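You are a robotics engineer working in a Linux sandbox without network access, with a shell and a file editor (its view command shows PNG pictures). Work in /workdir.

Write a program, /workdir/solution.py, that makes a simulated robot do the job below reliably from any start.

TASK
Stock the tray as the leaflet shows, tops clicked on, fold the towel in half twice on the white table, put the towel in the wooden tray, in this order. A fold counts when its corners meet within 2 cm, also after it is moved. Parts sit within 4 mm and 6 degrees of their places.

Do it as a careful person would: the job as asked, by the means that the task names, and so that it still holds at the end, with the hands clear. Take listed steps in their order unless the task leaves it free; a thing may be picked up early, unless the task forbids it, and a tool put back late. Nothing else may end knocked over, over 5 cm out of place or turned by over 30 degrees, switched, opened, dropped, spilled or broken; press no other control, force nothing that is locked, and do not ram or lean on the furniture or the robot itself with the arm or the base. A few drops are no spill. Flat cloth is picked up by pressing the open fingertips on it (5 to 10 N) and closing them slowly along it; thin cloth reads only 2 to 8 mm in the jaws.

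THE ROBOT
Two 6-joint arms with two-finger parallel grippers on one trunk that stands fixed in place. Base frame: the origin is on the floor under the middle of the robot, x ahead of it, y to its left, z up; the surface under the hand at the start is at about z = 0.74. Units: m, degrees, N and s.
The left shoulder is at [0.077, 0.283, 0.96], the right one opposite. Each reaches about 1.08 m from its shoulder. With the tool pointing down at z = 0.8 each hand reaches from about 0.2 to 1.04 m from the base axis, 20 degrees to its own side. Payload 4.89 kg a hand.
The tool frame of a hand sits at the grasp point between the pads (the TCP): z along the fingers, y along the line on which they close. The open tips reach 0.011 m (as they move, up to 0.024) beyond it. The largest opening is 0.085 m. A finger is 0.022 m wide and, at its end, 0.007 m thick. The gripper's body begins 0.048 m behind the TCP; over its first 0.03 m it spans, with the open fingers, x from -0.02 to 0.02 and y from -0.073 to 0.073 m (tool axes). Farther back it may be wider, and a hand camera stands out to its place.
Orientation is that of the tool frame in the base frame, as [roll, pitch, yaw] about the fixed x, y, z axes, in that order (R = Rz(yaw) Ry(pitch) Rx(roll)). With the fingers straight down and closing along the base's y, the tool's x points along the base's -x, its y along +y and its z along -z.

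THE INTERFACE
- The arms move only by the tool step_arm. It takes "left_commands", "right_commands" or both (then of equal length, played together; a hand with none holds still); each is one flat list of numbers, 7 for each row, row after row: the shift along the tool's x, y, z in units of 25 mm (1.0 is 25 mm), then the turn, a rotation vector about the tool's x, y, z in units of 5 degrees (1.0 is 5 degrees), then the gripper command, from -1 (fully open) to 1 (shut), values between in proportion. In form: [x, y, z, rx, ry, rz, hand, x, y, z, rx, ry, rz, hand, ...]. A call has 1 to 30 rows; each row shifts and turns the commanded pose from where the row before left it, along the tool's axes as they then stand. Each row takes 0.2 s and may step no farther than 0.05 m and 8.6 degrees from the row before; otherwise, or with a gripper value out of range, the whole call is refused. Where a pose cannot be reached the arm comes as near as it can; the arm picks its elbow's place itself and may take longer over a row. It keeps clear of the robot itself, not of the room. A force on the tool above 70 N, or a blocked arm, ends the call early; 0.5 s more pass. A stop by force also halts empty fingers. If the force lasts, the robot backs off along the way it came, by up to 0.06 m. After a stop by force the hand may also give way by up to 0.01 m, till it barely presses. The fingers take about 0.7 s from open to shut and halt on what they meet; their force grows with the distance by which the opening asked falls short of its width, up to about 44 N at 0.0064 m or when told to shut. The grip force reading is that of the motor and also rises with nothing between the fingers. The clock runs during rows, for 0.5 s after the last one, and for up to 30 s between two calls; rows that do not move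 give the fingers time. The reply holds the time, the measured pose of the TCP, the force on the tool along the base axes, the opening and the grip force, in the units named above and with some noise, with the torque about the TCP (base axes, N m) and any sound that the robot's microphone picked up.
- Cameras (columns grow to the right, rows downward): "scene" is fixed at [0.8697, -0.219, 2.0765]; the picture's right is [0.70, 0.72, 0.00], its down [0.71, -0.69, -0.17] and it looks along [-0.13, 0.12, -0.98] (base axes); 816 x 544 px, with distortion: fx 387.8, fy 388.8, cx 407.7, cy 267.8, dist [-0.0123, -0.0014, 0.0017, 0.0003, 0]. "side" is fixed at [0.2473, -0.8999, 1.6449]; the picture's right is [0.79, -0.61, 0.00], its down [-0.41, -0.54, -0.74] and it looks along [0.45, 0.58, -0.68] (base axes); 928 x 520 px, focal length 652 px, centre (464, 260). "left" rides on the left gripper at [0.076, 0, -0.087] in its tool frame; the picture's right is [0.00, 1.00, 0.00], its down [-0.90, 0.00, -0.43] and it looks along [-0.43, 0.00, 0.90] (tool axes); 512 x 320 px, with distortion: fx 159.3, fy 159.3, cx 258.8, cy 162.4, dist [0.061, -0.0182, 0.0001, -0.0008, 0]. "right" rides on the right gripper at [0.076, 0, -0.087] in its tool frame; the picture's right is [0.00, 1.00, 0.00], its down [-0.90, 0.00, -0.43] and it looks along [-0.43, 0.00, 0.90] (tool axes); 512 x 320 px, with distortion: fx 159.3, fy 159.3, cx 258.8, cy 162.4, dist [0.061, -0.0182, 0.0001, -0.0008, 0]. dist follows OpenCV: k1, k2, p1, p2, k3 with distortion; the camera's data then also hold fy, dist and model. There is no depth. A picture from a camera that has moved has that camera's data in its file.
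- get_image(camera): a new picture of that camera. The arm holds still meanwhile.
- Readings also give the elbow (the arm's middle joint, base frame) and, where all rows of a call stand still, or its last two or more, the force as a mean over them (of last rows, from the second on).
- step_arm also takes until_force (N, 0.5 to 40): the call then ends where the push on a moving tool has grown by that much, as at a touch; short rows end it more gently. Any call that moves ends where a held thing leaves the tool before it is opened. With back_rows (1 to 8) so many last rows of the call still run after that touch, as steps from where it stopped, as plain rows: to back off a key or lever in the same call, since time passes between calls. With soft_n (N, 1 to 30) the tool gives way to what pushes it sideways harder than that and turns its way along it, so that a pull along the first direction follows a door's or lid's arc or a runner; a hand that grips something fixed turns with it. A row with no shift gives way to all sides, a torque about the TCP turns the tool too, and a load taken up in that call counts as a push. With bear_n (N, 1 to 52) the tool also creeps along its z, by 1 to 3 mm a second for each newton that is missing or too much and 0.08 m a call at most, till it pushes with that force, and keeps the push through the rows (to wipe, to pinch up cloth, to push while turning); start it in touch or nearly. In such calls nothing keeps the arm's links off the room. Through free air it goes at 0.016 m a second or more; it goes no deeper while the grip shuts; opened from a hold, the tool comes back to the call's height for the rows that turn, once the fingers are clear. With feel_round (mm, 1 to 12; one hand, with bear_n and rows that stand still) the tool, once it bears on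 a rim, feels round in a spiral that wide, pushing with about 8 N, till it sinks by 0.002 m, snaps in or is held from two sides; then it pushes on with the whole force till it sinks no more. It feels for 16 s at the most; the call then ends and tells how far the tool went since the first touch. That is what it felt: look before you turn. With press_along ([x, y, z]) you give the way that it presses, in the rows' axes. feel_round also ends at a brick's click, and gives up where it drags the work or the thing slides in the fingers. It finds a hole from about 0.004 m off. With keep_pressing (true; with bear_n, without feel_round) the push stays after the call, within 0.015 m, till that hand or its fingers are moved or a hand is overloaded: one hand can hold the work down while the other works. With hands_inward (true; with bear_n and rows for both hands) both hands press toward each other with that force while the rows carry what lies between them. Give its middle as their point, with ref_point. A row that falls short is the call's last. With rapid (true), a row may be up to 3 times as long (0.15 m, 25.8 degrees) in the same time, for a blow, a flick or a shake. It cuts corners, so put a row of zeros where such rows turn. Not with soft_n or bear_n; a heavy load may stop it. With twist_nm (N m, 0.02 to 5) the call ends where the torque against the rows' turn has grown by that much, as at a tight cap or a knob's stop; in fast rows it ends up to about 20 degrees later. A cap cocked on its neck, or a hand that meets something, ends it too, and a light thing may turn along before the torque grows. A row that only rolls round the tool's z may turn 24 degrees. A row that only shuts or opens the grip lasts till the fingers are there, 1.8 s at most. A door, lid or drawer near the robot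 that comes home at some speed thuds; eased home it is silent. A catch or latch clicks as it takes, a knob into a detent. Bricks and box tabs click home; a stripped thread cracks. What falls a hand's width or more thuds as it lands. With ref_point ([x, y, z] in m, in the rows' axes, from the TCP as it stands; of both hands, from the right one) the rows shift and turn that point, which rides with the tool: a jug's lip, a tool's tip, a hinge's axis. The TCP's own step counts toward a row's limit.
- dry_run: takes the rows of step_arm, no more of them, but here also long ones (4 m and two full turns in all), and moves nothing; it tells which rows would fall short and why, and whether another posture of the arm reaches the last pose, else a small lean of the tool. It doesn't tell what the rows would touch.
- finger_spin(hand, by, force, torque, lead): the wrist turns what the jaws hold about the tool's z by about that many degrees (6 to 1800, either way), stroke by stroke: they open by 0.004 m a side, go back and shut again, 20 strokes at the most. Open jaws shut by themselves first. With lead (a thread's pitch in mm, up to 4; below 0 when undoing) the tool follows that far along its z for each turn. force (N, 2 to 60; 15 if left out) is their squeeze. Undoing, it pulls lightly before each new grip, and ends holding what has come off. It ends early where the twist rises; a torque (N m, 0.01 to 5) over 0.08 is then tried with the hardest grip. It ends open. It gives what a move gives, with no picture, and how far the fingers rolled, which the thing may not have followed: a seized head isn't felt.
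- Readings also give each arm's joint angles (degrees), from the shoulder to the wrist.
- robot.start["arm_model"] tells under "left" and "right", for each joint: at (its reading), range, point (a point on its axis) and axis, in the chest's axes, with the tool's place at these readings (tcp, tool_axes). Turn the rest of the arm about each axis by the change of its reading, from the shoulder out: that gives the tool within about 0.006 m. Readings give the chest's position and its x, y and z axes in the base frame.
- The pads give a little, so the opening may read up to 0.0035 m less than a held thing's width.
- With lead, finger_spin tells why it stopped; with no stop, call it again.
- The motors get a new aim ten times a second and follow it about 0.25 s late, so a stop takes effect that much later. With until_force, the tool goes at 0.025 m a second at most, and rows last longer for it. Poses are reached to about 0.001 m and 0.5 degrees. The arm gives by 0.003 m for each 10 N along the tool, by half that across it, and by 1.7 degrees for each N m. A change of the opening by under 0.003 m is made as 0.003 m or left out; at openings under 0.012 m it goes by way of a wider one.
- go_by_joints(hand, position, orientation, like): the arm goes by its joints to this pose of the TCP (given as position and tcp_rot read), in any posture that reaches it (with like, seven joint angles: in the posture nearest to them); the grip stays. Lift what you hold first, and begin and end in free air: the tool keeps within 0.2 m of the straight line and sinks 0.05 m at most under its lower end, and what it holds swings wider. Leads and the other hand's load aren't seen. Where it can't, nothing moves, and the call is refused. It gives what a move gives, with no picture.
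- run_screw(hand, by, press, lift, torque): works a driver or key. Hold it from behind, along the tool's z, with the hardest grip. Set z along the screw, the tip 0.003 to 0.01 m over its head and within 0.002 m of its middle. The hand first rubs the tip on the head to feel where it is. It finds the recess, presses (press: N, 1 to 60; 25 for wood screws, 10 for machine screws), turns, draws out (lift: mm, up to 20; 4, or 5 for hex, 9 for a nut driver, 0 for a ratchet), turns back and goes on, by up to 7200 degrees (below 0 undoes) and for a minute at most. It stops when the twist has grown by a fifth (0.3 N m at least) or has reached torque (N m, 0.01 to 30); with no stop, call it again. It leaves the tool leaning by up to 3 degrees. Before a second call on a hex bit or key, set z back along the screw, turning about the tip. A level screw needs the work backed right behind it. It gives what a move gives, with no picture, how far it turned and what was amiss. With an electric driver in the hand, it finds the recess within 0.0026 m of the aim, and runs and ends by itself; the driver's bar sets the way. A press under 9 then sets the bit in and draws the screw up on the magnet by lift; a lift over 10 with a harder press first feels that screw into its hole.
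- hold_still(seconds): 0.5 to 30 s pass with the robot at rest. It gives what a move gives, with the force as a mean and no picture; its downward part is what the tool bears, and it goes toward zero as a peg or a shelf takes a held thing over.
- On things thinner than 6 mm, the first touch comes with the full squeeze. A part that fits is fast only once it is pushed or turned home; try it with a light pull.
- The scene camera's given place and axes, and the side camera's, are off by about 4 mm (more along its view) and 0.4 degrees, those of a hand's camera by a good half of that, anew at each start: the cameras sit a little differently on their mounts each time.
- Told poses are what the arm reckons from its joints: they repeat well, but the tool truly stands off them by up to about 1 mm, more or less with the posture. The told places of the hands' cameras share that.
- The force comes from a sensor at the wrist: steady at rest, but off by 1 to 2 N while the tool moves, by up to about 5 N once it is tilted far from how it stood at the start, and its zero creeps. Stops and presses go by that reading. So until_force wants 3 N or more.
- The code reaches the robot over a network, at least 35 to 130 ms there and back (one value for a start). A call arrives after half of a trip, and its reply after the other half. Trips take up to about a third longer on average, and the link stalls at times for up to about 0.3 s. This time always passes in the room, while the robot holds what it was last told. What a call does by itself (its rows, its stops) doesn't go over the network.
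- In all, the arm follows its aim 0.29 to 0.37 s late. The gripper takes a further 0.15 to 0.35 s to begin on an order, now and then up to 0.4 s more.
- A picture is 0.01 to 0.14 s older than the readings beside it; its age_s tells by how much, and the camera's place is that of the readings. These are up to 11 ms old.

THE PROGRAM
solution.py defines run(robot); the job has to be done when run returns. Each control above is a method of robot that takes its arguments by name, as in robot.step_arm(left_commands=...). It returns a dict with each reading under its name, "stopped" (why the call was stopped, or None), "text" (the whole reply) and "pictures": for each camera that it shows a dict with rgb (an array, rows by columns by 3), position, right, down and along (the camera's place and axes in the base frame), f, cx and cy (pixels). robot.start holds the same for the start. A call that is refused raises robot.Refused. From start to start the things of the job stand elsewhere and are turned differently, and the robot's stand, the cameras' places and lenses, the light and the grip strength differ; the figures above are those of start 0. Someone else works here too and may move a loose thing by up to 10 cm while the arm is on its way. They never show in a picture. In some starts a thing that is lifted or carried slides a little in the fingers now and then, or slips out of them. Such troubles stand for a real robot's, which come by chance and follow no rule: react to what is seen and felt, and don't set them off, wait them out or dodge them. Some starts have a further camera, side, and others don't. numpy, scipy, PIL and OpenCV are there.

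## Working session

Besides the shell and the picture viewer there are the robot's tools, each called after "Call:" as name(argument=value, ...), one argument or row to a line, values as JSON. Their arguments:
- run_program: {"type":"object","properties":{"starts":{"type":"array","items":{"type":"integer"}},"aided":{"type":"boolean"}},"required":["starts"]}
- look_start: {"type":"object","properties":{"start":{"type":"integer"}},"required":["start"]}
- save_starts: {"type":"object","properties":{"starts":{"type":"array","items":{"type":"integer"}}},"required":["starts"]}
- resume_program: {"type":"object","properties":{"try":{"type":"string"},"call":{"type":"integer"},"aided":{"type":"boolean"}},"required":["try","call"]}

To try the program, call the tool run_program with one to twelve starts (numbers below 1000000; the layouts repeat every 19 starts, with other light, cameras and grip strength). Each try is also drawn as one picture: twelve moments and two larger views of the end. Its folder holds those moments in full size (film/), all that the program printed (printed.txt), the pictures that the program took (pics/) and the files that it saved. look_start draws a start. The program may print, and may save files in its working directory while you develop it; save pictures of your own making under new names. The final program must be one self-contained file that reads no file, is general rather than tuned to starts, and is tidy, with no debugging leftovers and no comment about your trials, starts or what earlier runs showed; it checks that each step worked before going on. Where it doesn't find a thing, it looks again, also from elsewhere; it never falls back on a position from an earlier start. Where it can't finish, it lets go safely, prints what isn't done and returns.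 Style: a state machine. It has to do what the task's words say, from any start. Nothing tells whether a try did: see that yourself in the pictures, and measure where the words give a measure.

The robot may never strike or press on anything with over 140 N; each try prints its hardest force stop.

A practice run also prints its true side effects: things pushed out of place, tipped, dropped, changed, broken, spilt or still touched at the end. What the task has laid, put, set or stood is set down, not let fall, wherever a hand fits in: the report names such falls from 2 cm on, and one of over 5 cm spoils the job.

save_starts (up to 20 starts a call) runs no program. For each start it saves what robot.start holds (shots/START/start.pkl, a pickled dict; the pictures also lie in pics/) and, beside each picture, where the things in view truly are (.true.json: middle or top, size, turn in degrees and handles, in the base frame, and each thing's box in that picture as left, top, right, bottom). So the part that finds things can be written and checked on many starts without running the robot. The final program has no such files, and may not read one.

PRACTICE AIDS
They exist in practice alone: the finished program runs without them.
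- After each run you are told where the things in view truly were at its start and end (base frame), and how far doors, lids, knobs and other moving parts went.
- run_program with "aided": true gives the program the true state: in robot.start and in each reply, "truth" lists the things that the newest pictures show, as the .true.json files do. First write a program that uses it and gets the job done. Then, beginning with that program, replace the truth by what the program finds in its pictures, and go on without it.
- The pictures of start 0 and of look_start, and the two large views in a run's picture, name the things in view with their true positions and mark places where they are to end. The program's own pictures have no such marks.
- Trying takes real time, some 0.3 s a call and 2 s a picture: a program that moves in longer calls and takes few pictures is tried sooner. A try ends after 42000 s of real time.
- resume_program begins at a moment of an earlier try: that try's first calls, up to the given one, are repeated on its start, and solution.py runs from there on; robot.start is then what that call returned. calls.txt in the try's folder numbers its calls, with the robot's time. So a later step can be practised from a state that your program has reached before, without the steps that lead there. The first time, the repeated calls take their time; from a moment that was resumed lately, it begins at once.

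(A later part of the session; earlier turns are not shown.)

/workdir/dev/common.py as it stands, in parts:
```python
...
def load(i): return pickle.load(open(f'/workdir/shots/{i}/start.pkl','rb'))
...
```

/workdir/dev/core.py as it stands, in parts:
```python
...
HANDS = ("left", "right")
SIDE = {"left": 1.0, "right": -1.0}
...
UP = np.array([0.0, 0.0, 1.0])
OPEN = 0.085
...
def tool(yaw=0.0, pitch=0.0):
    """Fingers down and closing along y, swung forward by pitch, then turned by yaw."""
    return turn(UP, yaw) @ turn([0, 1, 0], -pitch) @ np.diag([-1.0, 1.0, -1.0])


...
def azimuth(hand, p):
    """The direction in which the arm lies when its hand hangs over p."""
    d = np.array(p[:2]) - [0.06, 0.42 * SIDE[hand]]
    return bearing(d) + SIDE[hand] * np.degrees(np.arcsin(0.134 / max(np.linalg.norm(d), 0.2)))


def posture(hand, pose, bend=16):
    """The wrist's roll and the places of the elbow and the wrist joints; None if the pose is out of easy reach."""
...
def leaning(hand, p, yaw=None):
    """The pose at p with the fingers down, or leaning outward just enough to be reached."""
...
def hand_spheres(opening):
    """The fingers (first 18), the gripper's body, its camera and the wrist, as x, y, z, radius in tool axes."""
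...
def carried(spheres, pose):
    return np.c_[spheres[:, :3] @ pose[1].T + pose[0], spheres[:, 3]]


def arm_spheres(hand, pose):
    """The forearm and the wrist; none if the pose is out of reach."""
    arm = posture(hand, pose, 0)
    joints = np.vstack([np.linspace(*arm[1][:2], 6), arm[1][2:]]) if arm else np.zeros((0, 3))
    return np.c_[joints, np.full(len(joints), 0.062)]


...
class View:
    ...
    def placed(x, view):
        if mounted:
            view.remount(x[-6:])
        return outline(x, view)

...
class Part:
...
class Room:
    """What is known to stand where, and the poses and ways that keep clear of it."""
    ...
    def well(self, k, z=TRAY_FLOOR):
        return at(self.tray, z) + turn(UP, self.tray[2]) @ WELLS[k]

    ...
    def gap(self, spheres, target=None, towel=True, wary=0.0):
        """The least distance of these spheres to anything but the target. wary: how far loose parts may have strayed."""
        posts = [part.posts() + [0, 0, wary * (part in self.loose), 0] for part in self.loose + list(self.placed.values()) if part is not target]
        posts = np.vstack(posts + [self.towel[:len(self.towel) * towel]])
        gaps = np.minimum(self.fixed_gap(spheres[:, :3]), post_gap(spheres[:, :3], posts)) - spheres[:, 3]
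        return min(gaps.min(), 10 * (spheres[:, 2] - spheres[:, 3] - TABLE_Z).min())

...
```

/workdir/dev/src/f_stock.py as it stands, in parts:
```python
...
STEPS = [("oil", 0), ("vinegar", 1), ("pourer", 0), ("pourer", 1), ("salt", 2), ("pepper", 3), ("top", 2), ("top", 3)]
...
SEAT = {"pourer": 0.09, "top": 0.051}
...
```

```bash
cd /workdir && cat dev/src/c_parts.py dev/src/f_stock.py dev/src/z_main.py
```

```text
# ---------------------------------------------------------------- the parts

DARK, PLAIN, SHINY, UNUSED = range(4)


class Shape:
    """A turned part, in mm. profile: rows of height, radius and the look from there on.
    marks: circles on it, as x, y, height, radius and 1 if they are darker inside, -1 if lighter."""

    def __init__(self, profile, marks=()):
        self.z, self.r = np.array(profile, float).T[:2] / 1000
        self.looks, self.height = [row[2] for row in profile], self.z[-1]
        rims = [(0, 0, z, r, look == DARK, False) for z, r, look in profile if look != UNUSED]
        rows = []
        for x, y, z, r, sign, mark in rims + [(*m, True) for m in marks]:
            out = circle(int(4 + r) * (1 + mark))
            rows.append(np.c_[(out * r + [x, y, z]) / 1000, np.cross(UP, out), out * sign, np.full(len(out), mark)])
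        self.circles = np.vstack(rows)

    def flanks(self, eye):
        """The silhouette lines seen from eye, and the streaks of light between them on metal."""
        rows = []
        for z0, z1, r0, r1, look in zip(self.z, self.z[1:], self.r, self.r[1:], self.looks):
            if z1 - z0 < 0.003 or look == UNUSED:
                continue
            count, slope = int((z1 - z0) / 0.004) + 1, (r1 - r0) / (z1 - z0)
            z = z0 + (z1 - z0) * (np.arange(count) + 0.5) / count
            r = r0 + slope * (z - z0)
            cosine = (r - slope * (z - eye[2])) / (np.hypot(*eye[:2]) + 1e-9)
            for share in (-1, -0.45, -0.15, 0.15, 0.45, 1) if look == SHINY else (-1, 1):
                a = np.arctan2(eye[1], eye[0]) + share * np.arccos(np.clip(cosine, -1, 1))
                out = np.c_[np.cos(a), np.sin(a), 0 * a]
                row = np.c_[out[:, :2] * r[:, None], z, out * slope + UP, out * (look == DARK), np.full(count, abs(share) < 1)]
                rows.append(row[np.abs(cosine) < 1])
        return rows

    def outline(self, foot, axes, view):
        """The silhouette and the marks that the part shows to this view."""
        eye = (view.position - foot) @ axes
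        rows = np.vstack([self.circles] + self.flanks(eye))
        steps = np.arange(-0.081, 0.082, 0.002)
        way = rows[:, None, :3] + unit(eye - rows[:, :3])[:, None] * steps[:, None]
        inside = np.hypot(way[..., 0], way[..., 1]) < np.interp(way[..., 2], self.z, self.r, 0, 0) - 0.0003
        rows = rows[~(inside & ((steps > 0) | (rows[:, 9:] == 0))).any(axis=1)]
        return foot + rows[:, :3] @ axes.T, rows[:, 3:6] @ axes.T, rows[:, 6:9] @ axes.T


@dataclass
class Kind:
    shape: Shape
    count: int
    widest: float       # the height at which it shows best from above
    tips: float         # the height of the fingertips when it is taken standing
    width: float        # what the jaws then read
    sure: float         # the agreement from which on it counts as seen


CRUET = Shape([(0, 20, UNUSED), (54, 20, DARK), (63, 19.7, DARK), (73, 18, DARK), (85, 10.5, DARK), (102, 10.5, DARK)],
              [(0, 0, 102, 7.2, 1)])
SALT = Shape([(0, 20, PLAIN), (51, 20, PLAIN), (51.1, 16.8, PLAIN), (60, 16.8, PLAIN)], [(0, 0, 60, 13.6, 1), (0, 0, 60, 17, -1)])
PEPPER = Shape([(0, 20, UNUSED), (25, 20, DARK), (51, 20, DARK), (51.1, 16.8, DARK), (60, 16.8, DARK)])
TOP = Shape([(0, 21, PLAIN), (12, 21, PLAIN), (17, 15.5, PLAIN)], [(x, y, 17, 1.5, 1) for x, y, _ in 8.2 * circle(6)])
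POURER = Shape([(0, 6.8, DARK), (12, 7, DARK), (12.1, 11.5, SHINY), (21, 11, PLAIN), (21.1, 4, SHINY), (52, 2.2, PLAIN)],
               [(0, 0, 12, 7, 1)])
KINDS = {"oil": Kind(CRUET, 1, 0.068, 0.044, 0.04, 0.4), "vinegar": Kind(CRUET, 1, 0.068, 0.044, 0.04, 0.4),
         "pepper": Kind(PEPPER, 1, 0.048, 0.03, 0.04, 0.5), "top": Kind(TOP, 2, 0.015, 0.003, 0.042, 0.35),
         "salt": Kind(SALT, 1, 0.06, 0.03, 0.04, 0.26), "pourer": Kind(POURER, 2, 0.012, 0.002, 0.022, 0.42)}


@dataclass(eq=False)
class Part:
    name: str
    foot: np.ndarray
    axes: np.ndarray
    score: float = 0.0

    @property
    def kind(self):
        return KINDS[self.name]

    @property
    def upright(self):
        return self.axes[2, 2] > 0.9

    def point(self, along):
        return self.foot + along * self.axes[:, 2]

    def middle(self):
        return self.point(0.016 if self.name == "pourer" else self.kind.shape.height / 2)

    def moved(self, pose, to):
        """The part as it is once the hand that holds it has gone from one pose to another."""
        R = to[1] @ pose[1].T
        return Part(self.name, to[0] + R @ (self.foot - pose[0]), R @ self.axes)

    def slices(self):
        shape = self.kind.shape
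        z = np.union1d(shape.z, np.arange(0, shape.height, 0.012))
        return np.c_[self.foot + z[:, None] * self.axes[:, 2], np.interp(z, shape.z, shape.r)]

    def posts(self):
        """Upright cylinders (x, y, radius, top) that hold the part."""
        x, y, z, r = self.slices().T
        return np.c_[x, y, r, z + r * np.hypot(*self.axes[:2, 2])]

    def spheres(self):
        """Small spheres on the part's skin."""
        rim = circle(6) @ self.axes.T
        return np.vstack([np.c_[s[:3] + max(s[3] - 0.004, 0) * rim, np.full(6, 0.004)] for s in self.slices()])


def resting(name, xy, step=10):
    """The poses (foot, axes) in which such a part may rest with its telling end at xy."""
    if name == "pourer":
        lying = [turn(UP, yaw) @ turn([0, 1, 0], 94) for yaw in range(0, 360, step)]
        return [(at(xy, TABLE_Z + 0.0117) - 0.006 * axes[:, 2], axes) for axes in lying]
    return [(at(xy, TABLE_Z), turn(UP, yaw)) for yaw in (range(0, 60, 10) if name == "top" else [0])]


def best_pose(views, name, poses, shifts):
    """The part in the best of these poses, each tried at all shifts."""
    shape = KINDS[name].shape
    scores = np.array([np.mean([view.agreement(shape.outline(*pose, view), shifts) for view in views], 0) for pose in poses])
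    i, k = np.unravel_index(scores.argmax(), scores.shape)
    return Part(name, poses[i][0] + shifts[k], poses[i][1], scores[i, k])


def fit_part(views, name, poses, reach):
    """The part that fits the views best within reach of these poses, slid and turned on the level."""
    part = best_pose(views, name, poses, square(reach, 0.0012))
    for reach, spread in ((0.0016, 7), (0.0006, 2.5)):
        pivot = part.point(0.007)
        turns = [turn(UP, a) for a in (np.linspace(-spread, spread, 5) if len(poses) > 1 else [0])]
        part = best_pose(views, name, [(pivot + T @ (part.foot - pivot), T @ part.axes) for T in turns], square(reach, reach / 3))
    return part


def likeness(name, chart, view):
    """For each cell, how much it looks as if such a part were there, and whether the view sees it."""
    colours, seen = chart.draw(view, TABLE_Z + KINDS[name].widest)
    if name in ("salt", "top"):
        gy, gx = np.moveaxis(slopes(colours * 200), -1, 0)
        x, y = np.moveaxis(chart.kernel(0.024), -1, 0)
        band, a = (np.hypot(x, y) > 0.011) & (np.hypot(x, y) < (0.02 if name == "salt" else 0.023)), 2 * np.arctan2(y, x)
        score = sum(cv2.filter2D(np.float32(d / (gx ** 2 + gy ** 2 + 4)), -1, np.float32(k * band / band.sum()))
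                    for d, k in ((gx ** 2 - gy ** 2, np.cos(a)), (2 * gx * gy, np.sin(a))))
        score *= chart.around(ramp(colours.min(axis=2), 0.3, 0.5), 0.016)
    else:
        tint = tints(colours)[name if name in ("oil", "vinegar") else "black"]
        radius = 0.0055 if name == "pourer" else 0.015
        score = chart.around(tint, radius) - chart.around(tint, radius + 0.016, radius + 0.007)
    return score, ramp(chart.around(seen, 0.025), 0.8, 1)


def blend(chart, views, measure):
    """The mean of measure(view) -> (values, seen) over the views, the steep ones counting most."""
    total, weights = 0, 0.1
    for view in views:
        values, seen = measure(view)
        slant = np.linalg.norm(chart.xy - view.position[:2], axis=-1) / (view.position[2] - TABLE_Z)
        weight = seen * np.exp(-(slant / 0.9) ** 2)
        total, weights = total + weight * values, weights + weight
    return total / weights


def candidates(name, chart, views, allowed):
    """The likeliest places of such a part, each fitted to the two views that see it most steeply."""
    found = []
    likely = blend(chart, views, lambda view: likeness(name, chart, view))
    for level, xy in chart.peaks(np.where(allowed, likely, -1), KINDS[name].count + 3, 0.03):
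        seeing = sorted((v for v in views if v.sees(at(xy, 0.77) + 0.02 * circle(6)).all()), key=lambda v: apart(v.position, xy))
        if seeing and level > 0.15:
            part = fit_part(seeing[:2], name, resting(name, xy, 20), 0.004 if name == "pourer" else 0.012)
            found.append((part.score + 0.6 * level, part))
    return [part for _, part in sorted(found, key=lambda f: -f[0])]


def towel_mask(chart, views, z):
    """Where the checked cloth lies."""
    def checks(view):
        colours, seen = chart.draw(view, z)
        red = np.uint8(tints(colours)["towel"] > 0.5)
        return cv2.morphologyEx(red, cv2.MORPH_CLOSE, chart.disc(0.025)), ramp(chart.around(seen, 0.015), 0.8, 1)

    mask = cv2.morphologyEx(np.uint8(blend(chart, views, checks) > 0.45), cv2.MORPH_OPEN, chart.disc(0.008))
    count, labels, stats, _ = cv2.connectedComponentsWithStats(mask)
    return labels == 1 + stats[1:, cv2.CC_STAT_AREA].argmax() if count > 1 else mask > 0


# ---------------------------------------------------------------- stocking the tray

STEPS = [("oil", 0), ("vinegar", 1), ("pourer", 0), ("pourer", 1), ("salt", 2), ("pepper", 3), ("top", 2), ("top", 3)]
BEARERS = ["oil", "vinegar", "salt", "pepper"]
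SEAT = {"pourer": 0.09, "top": 0.051}
SURVEY = [(-0.2, 0.46), (-0.02, 0.46), (0.13, 0.42), (0.13, 0.22), (-0.02, 0.2), (-0.2, 0.2), (-0.17, -0.08)]


class Stocker(Worker):
    """The states that stock the tray. Each state is a method that returns the next one."""

    def __init__(self, robot):
        super().__init__(robot)
        self.steps, self.part, self.wrong = list(STEPS), None, []

    def overview(self):
        self.rig.move({hand: [PARKED[hand]] for hand in HANDS}, openings=dict.fromkeys(HANDS, OPEN))
        for camera in ["scene", "scene"] + ["side"] * ("side" in self.rig.robot.start["pictures"]):
            view = self.view(camera)
            clear, table = find_table(view)
            found = [find_block(view, table, TRAY, range(-30, 31, 3)), find_block(view, table, HOLDER, range(-90, 90, 10)),
                     find_leaflet(view, table)]
            if clear > 0.3 and min(score for score, _ in found) > 0.4:
                self.room = Room(table, *(place for _, place in found))
                return self.calibrate
        raise Trouble("the table, the tray, the holder or the leaflet is not to be seen")

    def calibrate(self):
        """Finds the tray exactly, and with it how each camera sits on its mount."""
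        room, scene = self.room, self.view("scene")
        wells = (room.well(1, 0) + room.well(2, 0)) / 2
        rights = [self.safe("right", wells + offset, tool(yaw, pitch)) for offset, yaw, pitch in (
            ([-0.02, 0, 0.89], 0, 0), ([-0.05, 0, 0.88], 0, 35), ([-0.04, 0.02, 0.9], -80, 0), ([-0.04, -0.02, 0.9], 80, 0))]
        views = {hand: [] for hand in HANDS}
        for k, offset in enumerate(SURVEY):
            goals = {"left": self.safe("left", at(room.table + offset, 0.96)), "right": rights[k] if k < 4 else PARKED["right"]}
            self.travel(OPEN, **goals)
            for hand in HANDS[:2 if k < 4 else 1]:
                views[hand].append(self.view(hand))
        first, shifts = views["right"][0], square(0.03, 0.0015)
        room.tray[:2] += shifts[first.agreement(tray_outline(room.tray, first), shifts).argmax(), :2]
        x, share = fit_outline(views["right"], tray_outline, np.r_[room.tray, np.zeros(6)], np.r_[0.01, 0.01, 2, MOUNT_SPREAD],
                               (7, 5, 3, 2, 2), mounted=True)
        if share < 0.6:
            raise Trouble("the tray's wells are not clearly seen")
        room.table, room.tray, self.mount["right"] = room.table + x[:2] - room.tray[:2], x[:3], x[3:]
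        x, _ = fit_outline(views["left"], lambda x, view: joined(table_outline(x), tray_outline(room.tray, view)),
                           np.r_[room.table, np.zeros(6)], np.r_[0.01, 0.01, MOUNT_SPREAD], (9, 6, 4, 2.5, 2), mounted=True)
        room.table, self.mount["left"] = x[:2], x[2:]
        self.mount["scene"], _ = fit_outline([scene], lambda x, view: joined(table_outline(room.table), tray_outline(room.tray, view)),
                                             np.zeros(6), 2 * MOUNT_SPREAD, (7, 5, 3, 2), mounted=True)
        room.holder, room.leaflet = find_block(scene, room.table, HOLDER, range(-90, 90, 5))[1], find_leaflet(scene, room.table)[1]
        return self.inventory(views["left"] + views["right"][:1])

    def survey(self):
        """Looks over the whole table anew."""
        views = []
        for k, offset in enumerate(SURVEY):
            self.travel(OPEN, left=self.safe("left", at(self.room.table + offset, 0.96)))
            views.append(self.view("left"))
        return self.inventory(views)

    def inventory(self, views):
        """Lists the towel and the parts that are still to be stocked; a doubtful one gets a close look."""
        room = self.room
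        chart = Chart(room.table - TABLE / 2, room.table + TABLE / 2, 0.002)
        free = room.fixed_gap(chart.points(TABLE_Z + 0.01).reshape(-1, 3)).reshape(chart.xy.shape[:2]) > 0.002
        cloth = towel_mask(chart, views, TABLE_Z + 0.02)
        depth = cv2.distanceTransform(np.uint8(cloth), cv2.DIST_L2, 3)[::8, ::8] * chart.step
        room.towel = np.c_[chart.xy[::8, ::8][depth > 0], np.full(np.count_nonzero(depth), 0.012), TABLE_Z + np.minimum(0.035 + depth[depth > 0], 0.07)]
        room.loose, spare = [], {}
        for name in KINDS:
            allowed = free.copy()
            for part in room.loose:
                allowed &= ~chart.near(part.middle(), 0.033 if name != "pourer" else 0.027)
            spare[name] = candidates(name, chart, views, allowed) if any(step[0] == name for step in self.steps) else []
            room.loose += [spare[name].pop(0) for step in self.steps if step[0] == name and spare[name]]
        doubtful = [part for part in room.loose if part.score < part.kind.sure + 0.08]
        while doubtful:
            part = doubtful.pop(0)
            if not self.examine("left", part, self.rig.pose("left")[1]):
                room.loose.remove(part)
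                room.loose += spare[part.name][:1]
                doubtful += spare[part.name][:1]
                del spare[part.name][:1]
        return self.choose

    def choose(self):
        if not self.steps:
            return self.stocked
        found = [part for part in self.room.loose if part.name == self.steps[0][0]]
        if not found:
            raise Trouble(f"no {self.steps[0][0]} is to be seen")
        self.part = min(found, key=lambda part: part.foot[1])
        return self.pick if self.part.foot[1] < self.room.table[1] + 0.2 and self.final_grasp(self.part) else self.fetch

    def plain_grasp(self, hand, part, pitches, like):
        """A grasp across the part's widest place, with as little lean as may be."""
        kind, lying = part.kind, not part.upright
        yaws = bearing(part.axes[:, 2]) + np.array([0, 180]) if lying else np.arange(0, 360, 15)
        point = part.point(0.0165) if lying else part.foot
        poses = [(abs(pitch), pinching(point, TABLE_Z + kind.tips, yaw, pitch, kind.width)) for yaw in yaws for pitch in pitches]
        return self.room.grasp(hand, part, [(cost + 0.1 * angle_between(pose[1], like), pose) for cost, pose in poses], kind.width + 0.018)

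    def final_grasp(self, part):
        """The grasp with which the right hand can fit the part; None if there is none."""
        if part.upright:
            return self.plain_grasp("right", part, [0], tool(70))
        return self.room.grasp("right", part, [(0, pinching(part.point(0.035), TABLE_Z + 0.0015, bearing(part.axes[:, 2]), -45, 0.006))], 0.024)

    def seize(self, hand, plan, opening, width):
        """Looks at the chosen part once more and takes it by the grasp that plan gives."""
        part = self.part
        pose = plan(part)
        if not self.examine(hand, part, tool(azimuth(hand, part.foot)) if pose is None else pose[1], max(opening, 0.06)):
            raise Trouble(f"the {part.name} is not where it was")
        pose = plan(part)
        if pose is None:
            raise Trouble(f"the {hand} hand has no room to take the {part.name}")
        self.take(hand, part, pose, opening, width)

    def fetch(self):
        """The left hand takes a part that the right one can't."""
        like, width = tool(azimuth("left", self.part.foot)), self.part.kind.width
        self.seize("left", lambda part: self.plain_grasp("left", part, (0, 12, -12, 25, -25, 38, 50), like), width + 0.018, width)
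        return self.hand_over

    def hand_over(self):
        self.part = self.set_down("left")
        return self.pick

    def set_down(self, hand):
        """Sets the held part down in a free place, turned as the right hand needs it, and returns it."""
        room, (p, R) = self.room, self.taken[hand]
        part = self.held[hand].moved(ORIGIN, (p, R))
        spots = Chart(room.table + [-0.28, -0.13], room.table + [-0.04, 0.3], 0.02).points(TABLE_Z + 0.012).reshape(-1, 3)
        free = np.minimum(room.fixed_gap(spots), post_gap(spots, np.vstack([room.towel] + [q.posts() for q in room.loose])))
        for spot in spots[np.argsort(0.1 * spots[:, 1] + 0.05 * spots[:, 0] - np.minimum(free, 0.08))][:40]:
            for T in (turn(UP, a) for a in sorted(range(-165, 181, 15), key=abs)):
                pose = at(spot, 0) + T @ (p - at(part.middle(), 0)), T @ R
                there = part.moved((p, R), pose)
                if room.clearance(hand, [raised(pose, 0.012), raised(pose, 0.12)], hand_spheres(part.kind.width + 0.016)) > 0.012 \
                        and (there.upright or abs(bearing(there.axes[:, 2])) < 80) and self.final_grasp(there):
                    self.travel(**{hand: raised(pose, 0.02)})
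                    self.in_hand(hand)
                    self.lower(hand, pose)
                    there = self.let_go(hand)
                    there.foot[2] = part.foot[2]
                    room.loose.append(there)
                    return there
        raise Trouble("no free place to set a part down")

    def recover(self):
        """Frees the hands before the table is looked over again."""
        for hand in HANDS:
            if self.held[hand] and self.rig.width(hand) > 0.003:
                self.set_down(hand)
            self.held[hand] = None
        return self.survey

    def pick(self):
        width = self.part.kind.width if self.part.upright else 0.007
        self.seize("right", self.final_grasp, width + 0.018, width)
        return self.fit

    def fitting(self, foot):
        """The right hand's pose that stands the held part on this point."""
        held = self.held["right"]
        pitch = np.degrees(np.arctan2(-held.axes[0, 2], -held.axes[2, 2]))
        R = tool(self.room.tray[2] + (0 if abs(pitch) > 25 else 90), pitch)
        return foot - R @ held.foot, R

    def fit(self):
        """Puts the held part in its well or on its bearer."""
        rig, room, (name, well) = self.rig, self.room, self.steps[0]
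        foot = room.placed[BEARERS[well]].point(SEAT[name]) if name in SEAT else room.well(well)
        hover = {"pourer": 0.03, "top": 0.028}.get(name, 0.036)
        self.travel(right=raised(self.fitting(foot), hover))
        self.in_hand("right")
        pose = self.fitting(foot)
        rig.go("right", raised(pose, hover - 0.012), pace=0.2, rest=1)
        self.lower("right", pose)
        if name in SEAT:
            clicks = rig.clicks
            for force in (20, 35, 50):
                rig.press("right", force, 2.4)
                rig.shift("right", 0 * UP)
                if rig.clicks > clicks:
                    break
        part = self.let_go("right")
        room.placed[name + str(well) if name in SEAT else name] = Part(name, foot, np.eye(3))
        return self.check

    def check(self):
        name, well = self.steps[0]
        if name != "pourer":
            self.examine("right", self.room.placed[name + str(well) if name in SEAT else name], tool(90), 0.06)
        self.steps.pop(0)
        return self.choose

    def stocked(self):
        self.travel(OPEN, **PARKED)


class Job(Stocker):
    def run(self):
        state, troubles = self.overview, 0
        while state:
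            try:
                state = state()
            except Trouble as trouble:
                print(trouble)
                troubles += 1
                state = self.recover if troubles < 5 else None


def run(robot):
    Job(robot).run()
```

```bash
cd /workdir && cat dev/x_base.py dev/x_t1.py dev/hooks.py dev/build.py dev/ld.py dev/pv.py
```

```text
# ======== dev: towel experiments
START = int(_os.getcwd().split('start')[-1].split('_')[0]) if 'start' in _os.getcwd() else 0
def towel_truth(job):
    for t in job.rig.robot.truth or []:
        if t['name'] == 'towel': return t
def corners(job, tag='', cam='scene'):
    if cam: job.view(cam)
    t = towel_truth(job)
    if t is None: log('  corners', tag, 'not in view'); return None
    c = np.array(t['own_corners']); log('  corners', tag, np.round(c * 1000).astype(int).tolist(), 'open', t.get('lies_open')); return c
def clear_up(job):
    room, rig = job.room, job.rig
    rig.robot.get_image(camera='scene')
    job.travel(right=PARKED['right'])
    for part in sorted(room.loose, key=lambda p: (-p.kind.shape.height if p.upright else 0)):
        pose = job.plain_grasp('left', part, (0, 12, -12, 25, -25, 38, 50), rig.pose('left')[1])
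        room.loose.remove(part)
        if pose is None: continue
        try:
            up = within('left', (at(pose[0], 0.9), pose[1])); out = (at(room.table + [-0.43, 0.22], 0.93), pose[1])
            rig.go('left', up, opening=part.kind.width + 0.02); rig.go('left', pose, pace=0.6, rest=1); rig.grip('left', 0.0)
            rig.go('left', up, within('left', out)); rig.grip('left', 0.06)
        except Trouble: pass
    for name, k in STEPS:
        room.placed[name + str(k)] = Part(name, room.well(k) + SEAT.get(name, 0) * UP, np.eye(3))
    job.steps = []
_play = Rig.play
def _play2(self, paths, openings=None, **options):
    job = _J[0]
    if job.room is not None and not job.steps:
        n = len(next(iter(paths.values()))); P = {h: paths.get(h, [self.pose(h)] * n) for h in HANDS}
        d = min(between(whole_arm('left', a), whole_arm('right', b)) for a, b in zip(P['left'], P['right']))
        for h in paths:
            bad = sum(posture(h, p, 4) is None for p in P[h])
            s = np.vstack([np.vstack([arm_spheres(h, p), carried(hand_spheres(0.04)[18:], p)]) for p in P[h]])
            g = job.room.gap(s, towel=False)
            if bad or g < 0.012 or d < 0.02: log(f'    WARN {h} unreachable {bad} gap {g:.3f} arms {d:.3f}')
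    return _play(self, paths, openings, **options)
Rig.play = _play2

HANG_Z, LONG, SHORT = 1.36, 0.42, 0.28

def reddish(view):
    red = np.uint8(tints(view.rgb / view.white)["towel"] > 0.5)
    return np.float32(cv2.morphologyEx(red, cv2.MORPH_CLOSE, cv2.getStructuringElement(cv2.MORPH_ELLIPSE, (25, 25))))

def lowest_tip(views, top):
    """Carves the hanging cloth out of the space under top; returns the middle of its lowest end and its lowest height."""
    from scipy.ndimage import label
    column = square(0.1, 0.004)[:, None] + at(top, 0) + np.arange(TABLE_Z + 0.04, top[2] - 0.1, 0.004)[:, None] * UP
    seen = red = 0
    for view in views:
        pixels = view.project(column); free = sample(view.free, pixels) > 0.5
        seen, red = seen + free, red + (free & (sample(reddish(view), pixels) > 0.3))
    solid = (red == seen) & (seen >= 2)
    labels, count = label(solid.reshape(51, 51, -1))
    if not count: return None
    points = column[labels.reshape(solid.shape) == 1 + np.bincount(labels.ravel())[1:].argmax()]
    low = points[:, 2].min(); tip = points[points[:, 2] < low + 0.006].mean(0)
    end = points[(np.linalg.norm(points - tip, axis=1) < 0.035) & (points[:, 2] < low + 0.028)]
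    return at(end.mean(0), low)

class Exp(Job):
    def spot(self, dx, dy, z): return at(self.room.table + [dx, dy], z)
    def axis(self, z): return at([max(self.room.table[0] - 0.21, 0.62), self.room.table[1] + 0.15], z)
    def holds(self, hand): return self.rig.width(hand) > 0.0007
    def fingers(self, hand, p, yaw, opening=0.0):
        return leaning(hand, p + tip_reach(opening) * UP, yaw)

    def overlook(self, hands=HANDS):
        self.rig.move({h: [raised(self.rig.pose(h), max(0, 0.9 - self.rig.pose(h)[0][2])), leaning(h, self.spot(-0.18, 0.14 + 0.2 * SIDE[h], 1.02), 90 * SIDE[h])] for h in hands}, openings=dict.fromkeys(hands, OPEN), rest=2)
        return [self.view(h) for h in hands]

    def pinch(self, hand, outer, inward, opening=0.036, R=None, force=7):
        """outer: where the outer finger's pad lands; inward: the way to the inner finger."""
        rig, inward = self.rig, unit(at(inward, 0))
        middle = at(outer, TABLE_Z) + inward * opening / 2
        if R is None:
            yaw = min((bearing(inward) + a for a in (90, -90, 270, -270)), key=lambda a: abs(a - azimuth(hand, middle)))
            R = leaning(hand, middle + 0.05 * UP, yaw)[1]
        p = middle - R[:, 2] * tip_reach(opening) + 0.011 * abs(R[2, 0]) * UP + opening / 2 * abs(R[2, 1]) * UP
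        now = rig.pose(hand)
        rig.go(hand, raised(now, max(0, 0.83 - now[0][2])), (p + 0.06 * UP, R), (p + 0.022 * UP, R), opening=opening, rest=1)
        rig.go(hand, (p - 0.006 * UP, R), pace=0.06, until_force=4)
        p = rig.pose(hand)[0]
        rig.play({hand: [(p, R)] * 2 + sweep([(p, R), (p + inward * opening / 2, R)], 8) + [(p + inward * opening / 2, R)] * 2},
                 {hand: np.r_[opening, opening, np.linspace(opening, 0, 9)[1:], 0, 0]}, bear_n=force, press_along=(-R[2]).tolist())
        log('  pinch', hand, _mm(rig.width(hand)), 'z', _mm(rig.pose(hand)[0][2]))
        return self.holds(hand)

    def gather(self):
        self.overlook(); t = towel_truth(self); c = np.array(t['centre'])
        self.rig.go('right', PARKED['right'])
        self.holder = 'left'
        p, R = self.fingers('left', at(c[:2] + [0, 0.04], TABLE_Z), azimuth('left', c), 0.05)
        self.rig.go('left', (p + 0.07 * UP, R), opening=0.05)
        self.rig.go('left', (p - 0.005 * UP, R), pace=0.1, until_force=4)
        self.rig.grip('left', 0.0, rows=8, bear_n=7)
        if not self.holds('left'): return self.gather
        self.rig.go('left', within('left', raised(self.rig.pose('left'), 0.25)), leaning('left', self.axis(HANG_Z)), pace=0.7)
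        self.length = 0.36
        return self.take_tip

    def reaching(self, hand, point, back, swing=0):
        R = tool(azimuth(hand, point) - 10 * SIDE[hand] + swing, 77)
        return point - back * R[:, 2], R

    def take_tip(self):
        rig, holder, taker = self.rig, self.holder, OTHER[self.holder]
        top = rig.pose(holder)[0]
        aim = at(top, top[2] - self.length + 0.02)
        for _ in range(2):
            views = []
            for swing in (-22 * SIDE[taker], 18 * SIDE[taker], 0):
                rig.go(taker, self.reaching(taker, aim, 0.11, swing), opening=OPEN, rest=2)
                views.append(self.view(taker))
            c = corners(self, 'hang', None); true = c[c[:, 2].argmin()]
            tip = lowest_tip(views, top)
            log('  tip', None if tip is None else _mm(tip - true), 'top', _mm(top), 'length', _mm(top[2] - true[2]))
            if tip is None or np.linalg.norm(tip - true) > 0.025: tip = true
            far = abs(tip[2] + 0.02 - aim[2]) > 0.07
            aim = tip + 0.02 * UP
            if not far: break
        self.length = top[2] - tip[2]
        rig.go(taker, self.reaching(taker, aim, 0.09), self.reaching(taker, aim, 0.004), pace=0.5, rest=1)
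        self.view(taker)
        rig.grip(taker, 0.0, rows=4); rig.grip(taker, 0.0)
        c = corners(self, 'taken', taker); p, R = rig.pose(taker)
        log('  air', taker, _mm(rig.width(taker)), 'corner in tool', _mm(((c - p) @ R)[np.linalg.norm(c - p, axis=1).argmin()]))
        self.rounds += 1
        if self.rounds > 6: return None
        if not self.holds(taker):
            rig.grip(taker, OPEN); rig.go(taker, self.reaching(taker, aim, 0.11))
            return self.take_tip
        if self.length > 0.44: return self.lay_diagonal
        rig.move({h: [leaning(h, self.axis(1.14 if h == holder else 1.22) + [0, 0.085 * SIDE[h], 0])] for h in HANDS}, pace=0.6)
        rig.grip(holder, OPEN)
        self.holder, self.length = taker, 0.47
        rig.move({taker: [leaning(taker, self.axis(HANG_Z))],
                  holder: [self.reaching(holder, self.axis(1.1), 0.17, -22 * SIDE[holder]), self.reaching(holder, self.axis(0.92), 0.13, -22 * SIDE[holder])]}, pace=0.6)
        return self.take_tip

    def pair(self, dx, z, gap, yaws):
        return {h: leaning(h, self.spot(dx, 0.155 + gap / 2 * SIDE[h], z), yaws[h]) for h in HANDS}

    def lay(self, gap, depth, yaws, most):
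        rig = self.rig
        rig.move({h: [p] for h, p in self.pair(-0.26, TABLE_Z + depth + 0.08, gap, yaws).items()}, pace=0.5, rest=2)
        stopped = rig.move({h: [p] for h, p in self.pair(-0.26, TABLE_Z + depth + 0.08, most, yaws).items()}, pace=0.07, until_force=3)
        gap = apart(rig.pose('left')[0], rig.pose('right')[0]) - 0.012
        log('  stretched', _mm(gap), stopped); corners(self, 'stretched')
        stages = [self.pair(dx, TABLE_Z + z, gap, yaws) for dx, z in ((-0.34, depth + 0.06), (-0.33, depth + 0.015), (-0.33 + 0.55 * depth, 0.55 * depth), (-0.33 + depth - 0.02, 0.055), (-0.03, 0.038))]
        rig.move({h: [stages[0][h]] for h in HANDS}, pace=0.3, rest=3)
        rig.move({h: [s[h] for s in stages[1:]] for h in HANDS}, pace=0.35, rest=1)

    def lay_diagonal(self):
        yaws = {'left': -50, 'right': 50}
        self.lay(self.length - 0.1, 0.245, yaws, self.length + 0.05)
        self.c = corners(self, 'diagonal')
        return self.take_flap

    def take_flap(self):
        rig, c = self.rig, self.c
        hand = 'left' if START % 2 else 'right'; keep = OTHER[hand]
        rig.grip(hand, 0.04, rows=2)
        self.overlook([hand]); c = corners(self, 'flaps', None)
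        k = np.linalg.norm(c - rig.pose(keep)[0], axis=1).argmin()
        j = max(((k + 1) % 4, (k + 3) % 4), key=lambda j: np.linalg.norm(c[j] - c[k]))
        along = unit(at(c[k] - c[j], 0)); other = unit(at(c[(k + 2) % 4] - c[j], 0)); other = unit(other - (other @ along) * along)
        inward = unit(along + other)
        if not self.pinch(hand, c[j] + 0.016 * inward, inward):
            log('missed flap'); return None
        corners(self, 'flap pinched', hand)
        R = rig.pose(hand)[1]
        yaw = bearing(R[:, 1]) - 90 + (90 * -SIDE[hand] - bearing(along))
        yaw = (yaw + 90) % 180 - 90
        yaws = {hand: yaw, keep: -50 * SIDE[keep]}
        rig.move({h: [within(h, raised(rig.pose(h), 0.15))] for h in HANDS}, pace=0.6)
        self.lay(0.33, SHORT, yaws, LONG + 0.02)
        corners(self, 'laid')
        rig.play({h: [rig.pose(h)] * 3 for h in HANDS}, {h: np.linspace(0.015, 0.045, 3) for h in HANDS})
        self.overlook(); self.c = corners(self, 'flat')
        return self.after_flat()

    def after_flat(self):
        _dump(self, f'state_{_N[0]}.pkl')

def run(robot):
    job = Exp(_Robot(robot)); _J.append(job); job.rounds = 0
    try:
        job.overview(); job.calibrate(); clear_up(job)
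        _dump(job, f'state_{_N[0]}.pkl')
        state = job.gather
        while state:
            log('STATE', state.__name__); state = state()
    except Exception:
        log(_tb.format_exc()); print(_tb.format_exc()[-300:])


# ======== development hooks
import time as _time, pickle as _pickle, functools as _ft, os as _os, traceback as _tb
_LOG = open('log.txt', 'w'); _T0 = _time.time(); _J = []; _N = [0]
def log(*a):
    print(f'[{_time.time()-_T0:.0f}|{_J[0].rig.reply["time"] if _J else 0:.0f}|c{_N[0]}]', *a, file=_LOG, flush=True)
def _mm(v): return np.round(np.array(v) * 1000, 1).tolist()
class _Robot:
    def __init__(s, r): s.r = r; s.start = r.start; s.truth = r.start.get('truth'); s.n = 0
    def __getattr__(s, k):
        f = getattr(s.r, k)
        def g(**kw):
            r = f(**kw); _N[0] += 1
            if k == 'get_image':
                s.truth = r.get('truth'); s.n += 1
                return r
            extra = [l[:170] for l in r['text'].split('\n') if not l.startswith(('left_', 'right_', 'chest', 'time')) and 'joints allow' not in l and 'as was asked' not in l]
            opts = {a: b for a, b in kw.items() if 'commands' not in a and a != 'press_along'}
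            hs = [h for h in HANDS if h + '_commands' in kw] or HANDS
            log('   ', k, len(kw.get(hs[0] + '_commands', [])) // 7, opts or '', *[f"{h[0].upper()} {_mm(r[h+'_position'])} F{r[h+'_contact_force']} w{r[h+'_width']*1000:.1f}" for h in hs], extra or '')
            return r
        return g
    Refused = property(lambda s: s.r.Refused)
def _wrap(cls, name, after=None):
    f = getattr(cls, name)
    @_ft.wraps(f)
    def g(self, *a, **k):
        if after is None: log('STATE', name, getattr(self, 'steps', [])[:1])
        try: r = f(self, *a, **k)
        except Trouble as t:
            log('TROUBLE in', name, t); raise
        if after: after(self, r, *a, **k)
        return r
    setattr(cls, name, g)
_TN = {'oil': 'oil cruet', 'vinegar': 'vinegar cruet', 'salt': 'salt shaker', 'pepper': 'pepper shaker', 'top': 'shaker top', 'pourer': 'pourer'}
def _err(self, part):
    T = [t for t in (self.rig.robot.truth or []) if t['name'] == _TN[part.name] and 'centre' in t]
    if not T: return ''
    c = part.point(part.kind.shape.height / 2); t = min(T, key=lambda t: np.linalg.norm(c - t['centre']))
    return f"err {_mm(c - t['centre'])} tilt {t['tilt']}"
def _save_view(self, v, camera):
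    k = self.rig.robot.n
    st = dict(v.__dict__); st['rgb'] = v.rgb.astype(np.uint8); st['free'] = v.free > 0; del st['slopes']
    st.update(camera=camera, poses={h: self.rig.pose(h) for h in HANDS}, widths={h: self.rig.width(h) for h in HANDS}, truth=self.rig.robot.truth)
    _os.makedirs('views', exist_ok=True); _pickle.dump(st, open(f'views/{k:03d}.pkl', 'wb')); log('    view', k, camera)
_wrap(Worker, 'view', _save_view)
_wrap(Worker, 'examine', lambda s, r, hand, part, *a, **k: log('  examine', hand, part.name, r, _mm(part.foot), f'dir {bearing(part.axes[:,2]):.0f} score {part.score:.2f}', _err(s, part)))
_wrap(Worker, 'in_hand', lambda s, r, hand: log('  in_hand', r.name, 'd', _mm(r.foot - s.held[hand].foot), f'tilt {np.degrees(np.arcsin(np.cross(s.held[hand].axes[:,2], r.axes[:,2])[1])):.1f} score {r.score:.2f}', 'held', _err(s, s.held[hand].moved(ORIGIN, s.rig.pose(hand))), 'seen', _err(s, r.moved(ORIGIN, s.rig.pose(hand)))))
_wrap(Worker, 'lower', lambda s, r, *a, **k: log('  lower', _mm(r)))
_wrap(Stocker, 'inventory', lambda s, r, views: log('  inventory', [(p.name, _mm(p.foot[:2]), round(float(p.score), 2)) for p in s.room.loose], 'tray', np.round(s.room.tray, 4), 'table', np.round(s.room.table, 4), {k: _mm(m) for k, m in s.mount.items()}))
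for _n in STATES: _wrap(Job, _n)
def _dump(job, name):
    room = dict(job.room.__dict__); room['loose'] = [p.__dict__ for p in room['loose']]; room['placed'] = {k: p.__dict__ for k, p in room['placed'].items()}
    _pickle.dump(dict(room=room, mount=job.mount, steps=job.steps, opening=job.rig.opening), open(name, 'wb'))
def _load(job, name):
    d = _pickle.load(open(name, 'rb')); job.room = Room(None, None, None, None); job.room.__dict__.update(d['room'])
    job.room.loose = [Part(**p) for p in job.room.loose]; job.room.placed = {k: Part(**p) for k, p in job.room.placed.items()}
    job.mount, job.steps, job.rig.opening = d['mount'], d['steps'], d['opening']
_choose = Job.choose
def _choose2(self):
    _dump(self, f'state_{_N[0]}.pkl'); return _choose(self)
_choose2.__name__ = 'choose'; Job.choose = _choose2
def run(robot):
    job = Job(_Robot(robot)); _J.append(job)
    try: job.run()
    except Exception:
        log(_tb.format_exc()); print(_tb.format_exc()[-300:])
import glob,sys,re
src=''.join(open(f).read() for f in sorted(glob.glob('/workdir/dev/src/*.py')))
open('/workdir/dev/core.py','w').write(src)
if 'final' not in sys.argv:
    states=sorted(set(re.findall(r'(?:return|else|=) self\.(\w+)(?=\n| if |,)',src))&set(re.findall(r'def (\w+)\(self\):',src)))
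    src+=f'\nSTATES={states}\n'+open('/workdir/dev/hooks.py').read()
    for f in sys.argv[1:]: src+=open(f).read()
    print(states)
open('/workdir/solution.py','w').write(src)
import sys,pickle,glob,time; sys.path.insert(0,'/workdir/dev')
from core import *
import core
def state(f):
    d=pickle.load(open(f,'rb')); room=Room(None,None,None,None); room.__dict__.update(d['room']); room.loose=[Part(**p) for p in room.loose]; room.placed={k:Part(**p) for k,p in room.placed.items()}
    class J(Job):
        def __init__(s): s.room=room; s.mount=d['mount']; s.steps=d['steps']
    return J()
def states(run): return sorted(glob.glob(f'/workdir/runs/{run}/state_*.pkl'),key=lambda f:int(f.split('_')[-1][:-4]))
def view(run,k):
    d=pickle.load(open(f'/workdir/runs/{run}/views/{int(k):03d}.pkl','rb')); v=View.__new__(View); v.__dict__.update(d)
    v.rgb=v.rgb.astype(np.float32); v.free=v.free.astype(np.float32); v.slopes=slopes(v.rgb); return v
"""pv.py run:viewnumber ... -> view/out.png montage of stored views"""
import sys,pickle,cv2,numpy as np
def get(run,k): return pickle.load(open(f'/workdir/runs/{run}/views/{int(k):03d}.pkl','rb'))
def mont(ims,labels,cols,scale=1,out='/workdir/view/out.png'):
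    h=max(i.shape[0] for i in ims); w=max(i.shape[1] for i in ims); rows=(len(ims)+cols-1)//cols
    M=np.zeros((rows*h,cols*w,3),np.uint8)
    for n,(i,l) in enumerate(zip(ims,labels)):
        i=np.ascontiguousarray(i).copy(); cv2.putText(i,str(l),(3,14),0,0.5,(0,255,255),1); r,c=divmod(n,cols); M[r*h:r*h+i.shape[0],c*w:c*w+i.shape[1]]=i
    if scale!=1: M=cv2.resize(M,None,fx=scale,fy=scale,interpolation=cv2.INTER_CUBIC if scale>1 else cv2.INTER_AREA)
    cv2.imwrite(out,M[...,::-1])
if __name__=='__main__':
    cols=int(sys.argv[1]); ims=[];ls=[]
    for a in sys.argv[2:]:
        run,ks=a.split(':')
        for k in ks.split(','):
            v=get(run,k); im=v['rgb']; ims.append(im[:230] if v['camera'] in('left','right') else cv2.resize(im,(512,int(512*im.shape[0]/im.shape[1])))); ls.append(f'{run[4:]} {k} {v["camera"]}')
    mont(ims,ls,cols)
```

```bash
cd /workdir && ls shots | head -30 && python - <<'E'
import sys; sys.path.insert(0,'dev')
import json,glob
for i in range(19):
    f=glob.glob(f'shots/{i}/pics/*scene*.true.json') or glob.glob(f'shots/{i}/*scene*.true.json')
    T=json.load(open(f[0]))
    T=T if isinstance(T,list) else T.get('things',T)
    d={t['name']:t for t in T}
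    tab=[t for t in T if 'table' in t['name']][0]
    tw=d['towel']
    print(i, tab.get('top') or tab.get('centre'), tw.get('centre'), tw.get('size'), [ [round(x,3) for x in c] for c in tw.get('own_corners',[])])
print(json.dumps(tw))
E
```

```text
0
1
10
11
12
13
14
15
16
17
18
2
3
4
5
6
7
8
9
0 [0.734, -0.07, 0.74] [0.537, 0.044, 0.761] None [[0.499, -0.074, 0.744], [0.581, -0.073, 0.741], [0.578, 0.137, 0.741], [0.432, 0.096, 0.742]]
1 [0.884, 0.03, 0.74] [0.723, 0.095, 0.76] None [[0.738, -0.029, 0.741], [0.795, 0.055, 0.741], [0.803, 0.218, 0.741], [0.573, 0.114, 0.742]]
2 [0.834, -0.07, 0.74] [0.685, 0.065, 0.76] None [[0.65, -0.068, 0.741], [0.744, -0.038, 0.744], [0.811, 0.178, 0.756], [0.558, 0.149, 0.741]]
3 [0.784, -0.12, 0.74] [0.581, -0.039, 0.763] None [[0.563, -0.152, 0.741], [0.649, -0.088, 0.741], [0.644, 0.097, 0.769], [0.516, -0.048, 0.743]]
4 [0.784, -0.02, 0.74] [0.646, 0.129, 0.764] None [[0.593, 0.023, 0.741], [0.687, 0.07, 0.741], [0.771, 0.226, 0.758], [0.618, 0.157, 0.778]]
5 [0.884, 0.03, 0.74] [0.797, 0.125, 0.761] None [[0.777, 0.0, 0.741], [0.854, 0.068, 0.741], [0.861, 0.256, 0.769], [0.767, 0.119, 0.749]]
6 [0.884, -0.02, 0.74] [0.771, 0.072, 0.762] None [[0.727, -0.026, 0.741], [0.808, 0.024, 0.741], [0.819, 0.199, 0.778], [0.642, 0.089, 0.763]]
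7 [0.934, -0.07, 0.74] [0.791, 0.012, 0.762] None [[0.776, -0.121, 0.741], [0.851, -0.051, 0.741], [0.875, 0.16, 0.741], [0.653, 0.069, 0.794]]
8 [0.734, -0.02, 0.74] [0.607, 0.068, 0.764] None [[0.552, -0.048, 0.745], [0.65, -0.006, 0.741], [0.713, 0.191, 0.741], [0.573, 0.106, 0.773]]
9 [0.884, -0.07, 0.74] [0.761, 0.097, 0.762] None [[0.732, -0.023, 0.768], [0.805, 0.029, 0.741], [0.865, 0.2, 0.741], [0.629, 0.193, 0.742]]
10 [0.834, -0.07, 0.74] [0.712, 0.02, 0.761] None [[0.675, -0.102, 0.741], [0.77, -0.051, 0.741], [0.819, 0.143, 0.761], [0.648, 0.066, 0.774]]
11 [0.834, -0.12, 0.74] [0.731, -0.011, 0.762] None [[0.664, -0.118, 0.741], [0.763, -0.12, 0.748], [0.828, 0.11, 0.77], [0.638, 0.068, 0.743]]
12 [0.784, -0.12, 0.74] [0.635, -0.045, 0.762] None [[0.573, -0.157, 0.741], [0.661, -0.163, 0.744], [0.748, 0.086, 0.761], [0.543, 0.052, 0.742]]
13 [0.834, -0.07, 0.74] [0.724, 0.015, 0.761] None [[0.698, -0.106, 0.741], [0.778, -0.045, 0.741], [0.828, 0.138, 0.741], [0.634, 0.072, 0.759]]
14 [0.834, -0.12, 0.74] [0.726, -0.041, 0.76] None [[0.702, -0.166, 0.741], [0.782, -0.143, 0.746], [0.804, 0.112, 0.764], [0.62, -0.024, 0.76]]
15 [0.884, -0.07, 0.74] [0.763, 0.07, 0.761] None [[0.723, -0.056, 0.741], [0.802, 0.004, 0.741], [0.87, 0.182, 0.741], [0.704, 0.091, 0.777]]
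16 [0.784, 0.03, 0.74] [0.642, 0.19, 0.765] None [[0.61, 0.079, 0.741], [0.689, 0.14, 0.741], [0.734, 0.279, 0.741], [0.508, 0.254, 0.742]]
17 [0.734, -0.02, 0.74] [0.613, 0.035, 0.763] None [[0.578, -0.082, 0.741], [0.653, -0.017, 0.741], [0.698, 0.154, 0.767], [0.58, 0.059, 0.777]]
18 [0.884, -0.12, 0.74] [0.763, 0.02, 0.761] None [[0.723, -0.106, 0.741], [0.802, -0.047, 0.741], [0.87, 0.131, 0.741], [0.704, 0.04, 0.777]]
{"name": "towel", "centre": [0.763, 0.02, 0.761], "corners": [[0.717, -0.1, 0.756], [0.837, -0.056, 0.754], [0.87, 0.131, 0.741], [0.721, 0.142, 0.742]], "top_z": 0.804, "own_corners": [[0.723, -0.106, 0.741], [0.802, -0.047, 0.741], [0.87, 0.131, 0.741], [0.704, 0.04, 0.777]], "lies_open": 0.27, "box": [438, 266, 556, 375]}
```

View /workdir/start0/pics/000_side.png

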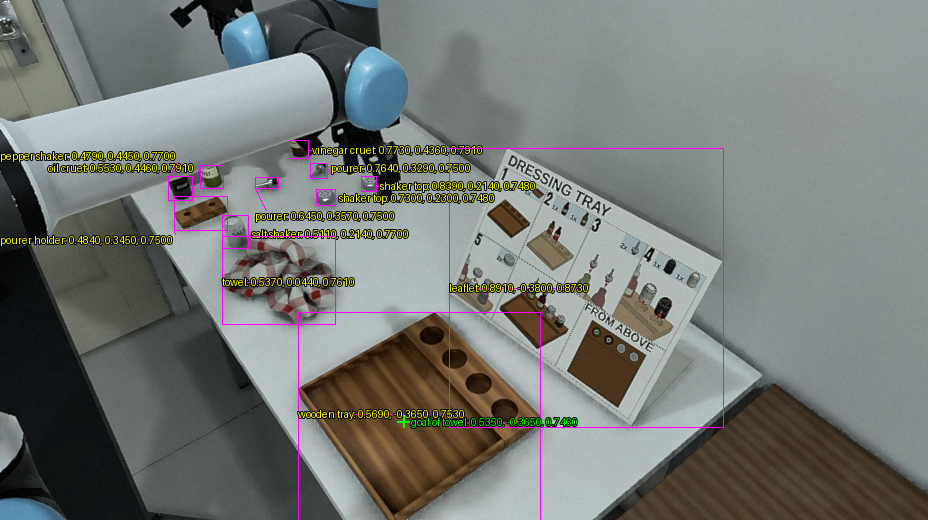

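```bash
cd /workdir && cat > dev/t_hang.py <<'E'
import sys; sys.path.insert(0,'dev')
from ld import *
def mk(x0,y0):
    room=Room(np.array([x0,y0]),np.array([x0-.165,y0-.295,0]),np.array([x0-.25,y0+.415,0]),np.array([x0+.157,y0-.2,0]))
    for name,k in STEPS: room.placed[name+str(k)]=Part(name,room.well(k)+SEAT.get(name,0)*UP,np.eye(3))
    return room
def reaching(hand,point,back,swing=0,pitch=77,off=10):
    R=tool(azimuth(hand,point)-off*SIDE[hand]+swing,pitch); return point-back*R[:,2],R
for x0,y0 in [(.734,-.07),(.734,-.02),(.784,-.12),(.784,.03),(.884,.03),(.934,-.07),(.884,-.12)]:
    room=mk(x0,y0)
    for ax,ay in [(max(x0-.21,.62),y0+.15),(max(x0-.15,.70),y0+.2),(max(x0-.12,.72),y0+.2),(max(x0-.12,.72),y0+.25)]:
        out=[]
        for hand in HANDS:
            for z in (.91,.98,1.1):
                s=''
                for sw,back in ((-22*SIDE[hand],.11),(18*SIDE[hand],.11),(0,.11),(0,0)):
                    pose=reaching(hand,np.array([ax,ay,z]),back,sw)
                    ok=posture(hand,pose,8) is not None
                    g=room.gap(np.vstack([arm_spheres(hand,pose),carried(hand_spheres(OPEN),pose)]),towel=False)
                    s+='x' if not ok else ('g' if g<.012 else '.')
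                out.append(s)
            h=leaning(hand,np.array([ax,ay,1.39])); out.append(f'{np.degrees(np.arccos(-h[1][2,2])):.0f}')
        print(x0,y0,round(ax,3),round(ay,3),out)
E
python dev/build.py dev/x_base.py dev/x_t1.py && python dev/t_hang.py
```

```text
['calibrate', 'check', 'choose', 'fetch', 'fit', 'hand_over', 'overview', 'pick', 'recover', 'stocked', 'survey']
0.734 -0.07 0.62 0.08 ['..x.', '....', '....', '18', '....', '....', '....', '30']
0.734 -0.07 0.7 0.13 ['....', '....', '....', '24', '....', '....', '....', '45']
0.734 -0.07 0.72 0.13 ['....', '....', '....', '27', '....', '....', '....', '48']
0.734 -0.07 0.72 0.18 ['....', '....', '....', '24', '....', '....', '....', '57']
0.734 -0.02 0.62 0.13 ['.xx.', '....', '....', '15', '....', '....', '....', '36']
0.734 -0.02 0.7 0.18 ['....', '....', '....', '21', '....', '....', '....', '54']
0.734 -0.02 0.72 0.18 ['....', '....', '....', '24', '....', '....', '....', '57']
0.734 -0.02 0.72 0.23 ['....', '....', '....', '21', 'g...', '....', '....', '63']
0.784 -0.12 0.62 0.03 ['....', '....', '....', '21', '....', '....', '....', '27']
0.784 -0.12 0.7 0.08 ['....', '....', '....', '27', '....', '....', '....', '42']
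0.784 -0.12 0.72 0.08 ['....', '....', '....', '30', '....', '....', '....', '42']
0.784 -0.12 0.72 0.13 ['g...', 'g...', 'g...', '27', '....', '....', '....', '48']
0.784 0.03 0.62 0.18 ['.xx.', 'x.x.', '....', '12', '....', '....', '....', '42']
0.784 0.03 0.7 0.23 ['..x.', '....', '....', '18', '....', '....', '....', '60']
0.784 0.03 0.72 0.23 ['....', '....', '....', '21', '....', '....', '....', '63']
0.784 0.03 0.72 0.28 ['..x.', '....', '....', '21', '....', '....', '....', '78']
0.884 0.03 0.674 0.18 ['..x.', '....', '....', '18', '....', '....', '....', '48']
0.884 0.03 0.734 0.23 ['....', '....', '....', '24', '....', '....', '....', '66']
0.884 0.03 0.764 0.23 ['....', '....', '....', '27', '....', '....', '....', '75']
0.884 0.03 0.764 0.28 ['....', '....', '....', '27', '....', '....', '....', '90']
0.934 -0.07 0.724 0.08 ['....', '....', '....', '30', '....', '....', '....', '45']
0.934 -0.07 0.784 0.13 ['....', '....', '....', '36', '....', '....', '....', '60']
0.934 -0.07 0.814 0.13 ['....', '....', '....', '39', '....', '....', '....', '66']
0.934 -0.07 0.814 0.18 ['....', '....', '....', '36', '....', '....', '....', '78']
0.884 -0.12 0.674 0.03 ['....', '....', '....', '27', '....', '....', '....', '33']
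0.884 -0.12 0.734 0.08 ['....', '....', '....', '33', '....', '....', '....', '45']
0.884 -0.12 0.764 0.08 ['....', '....', '....', '36', '....', '....', '....', '51']
0.884 -0.12 0.764 0.13 ['g...', 'g...', 'g...', '33', '....', '....', '....', '57']
```

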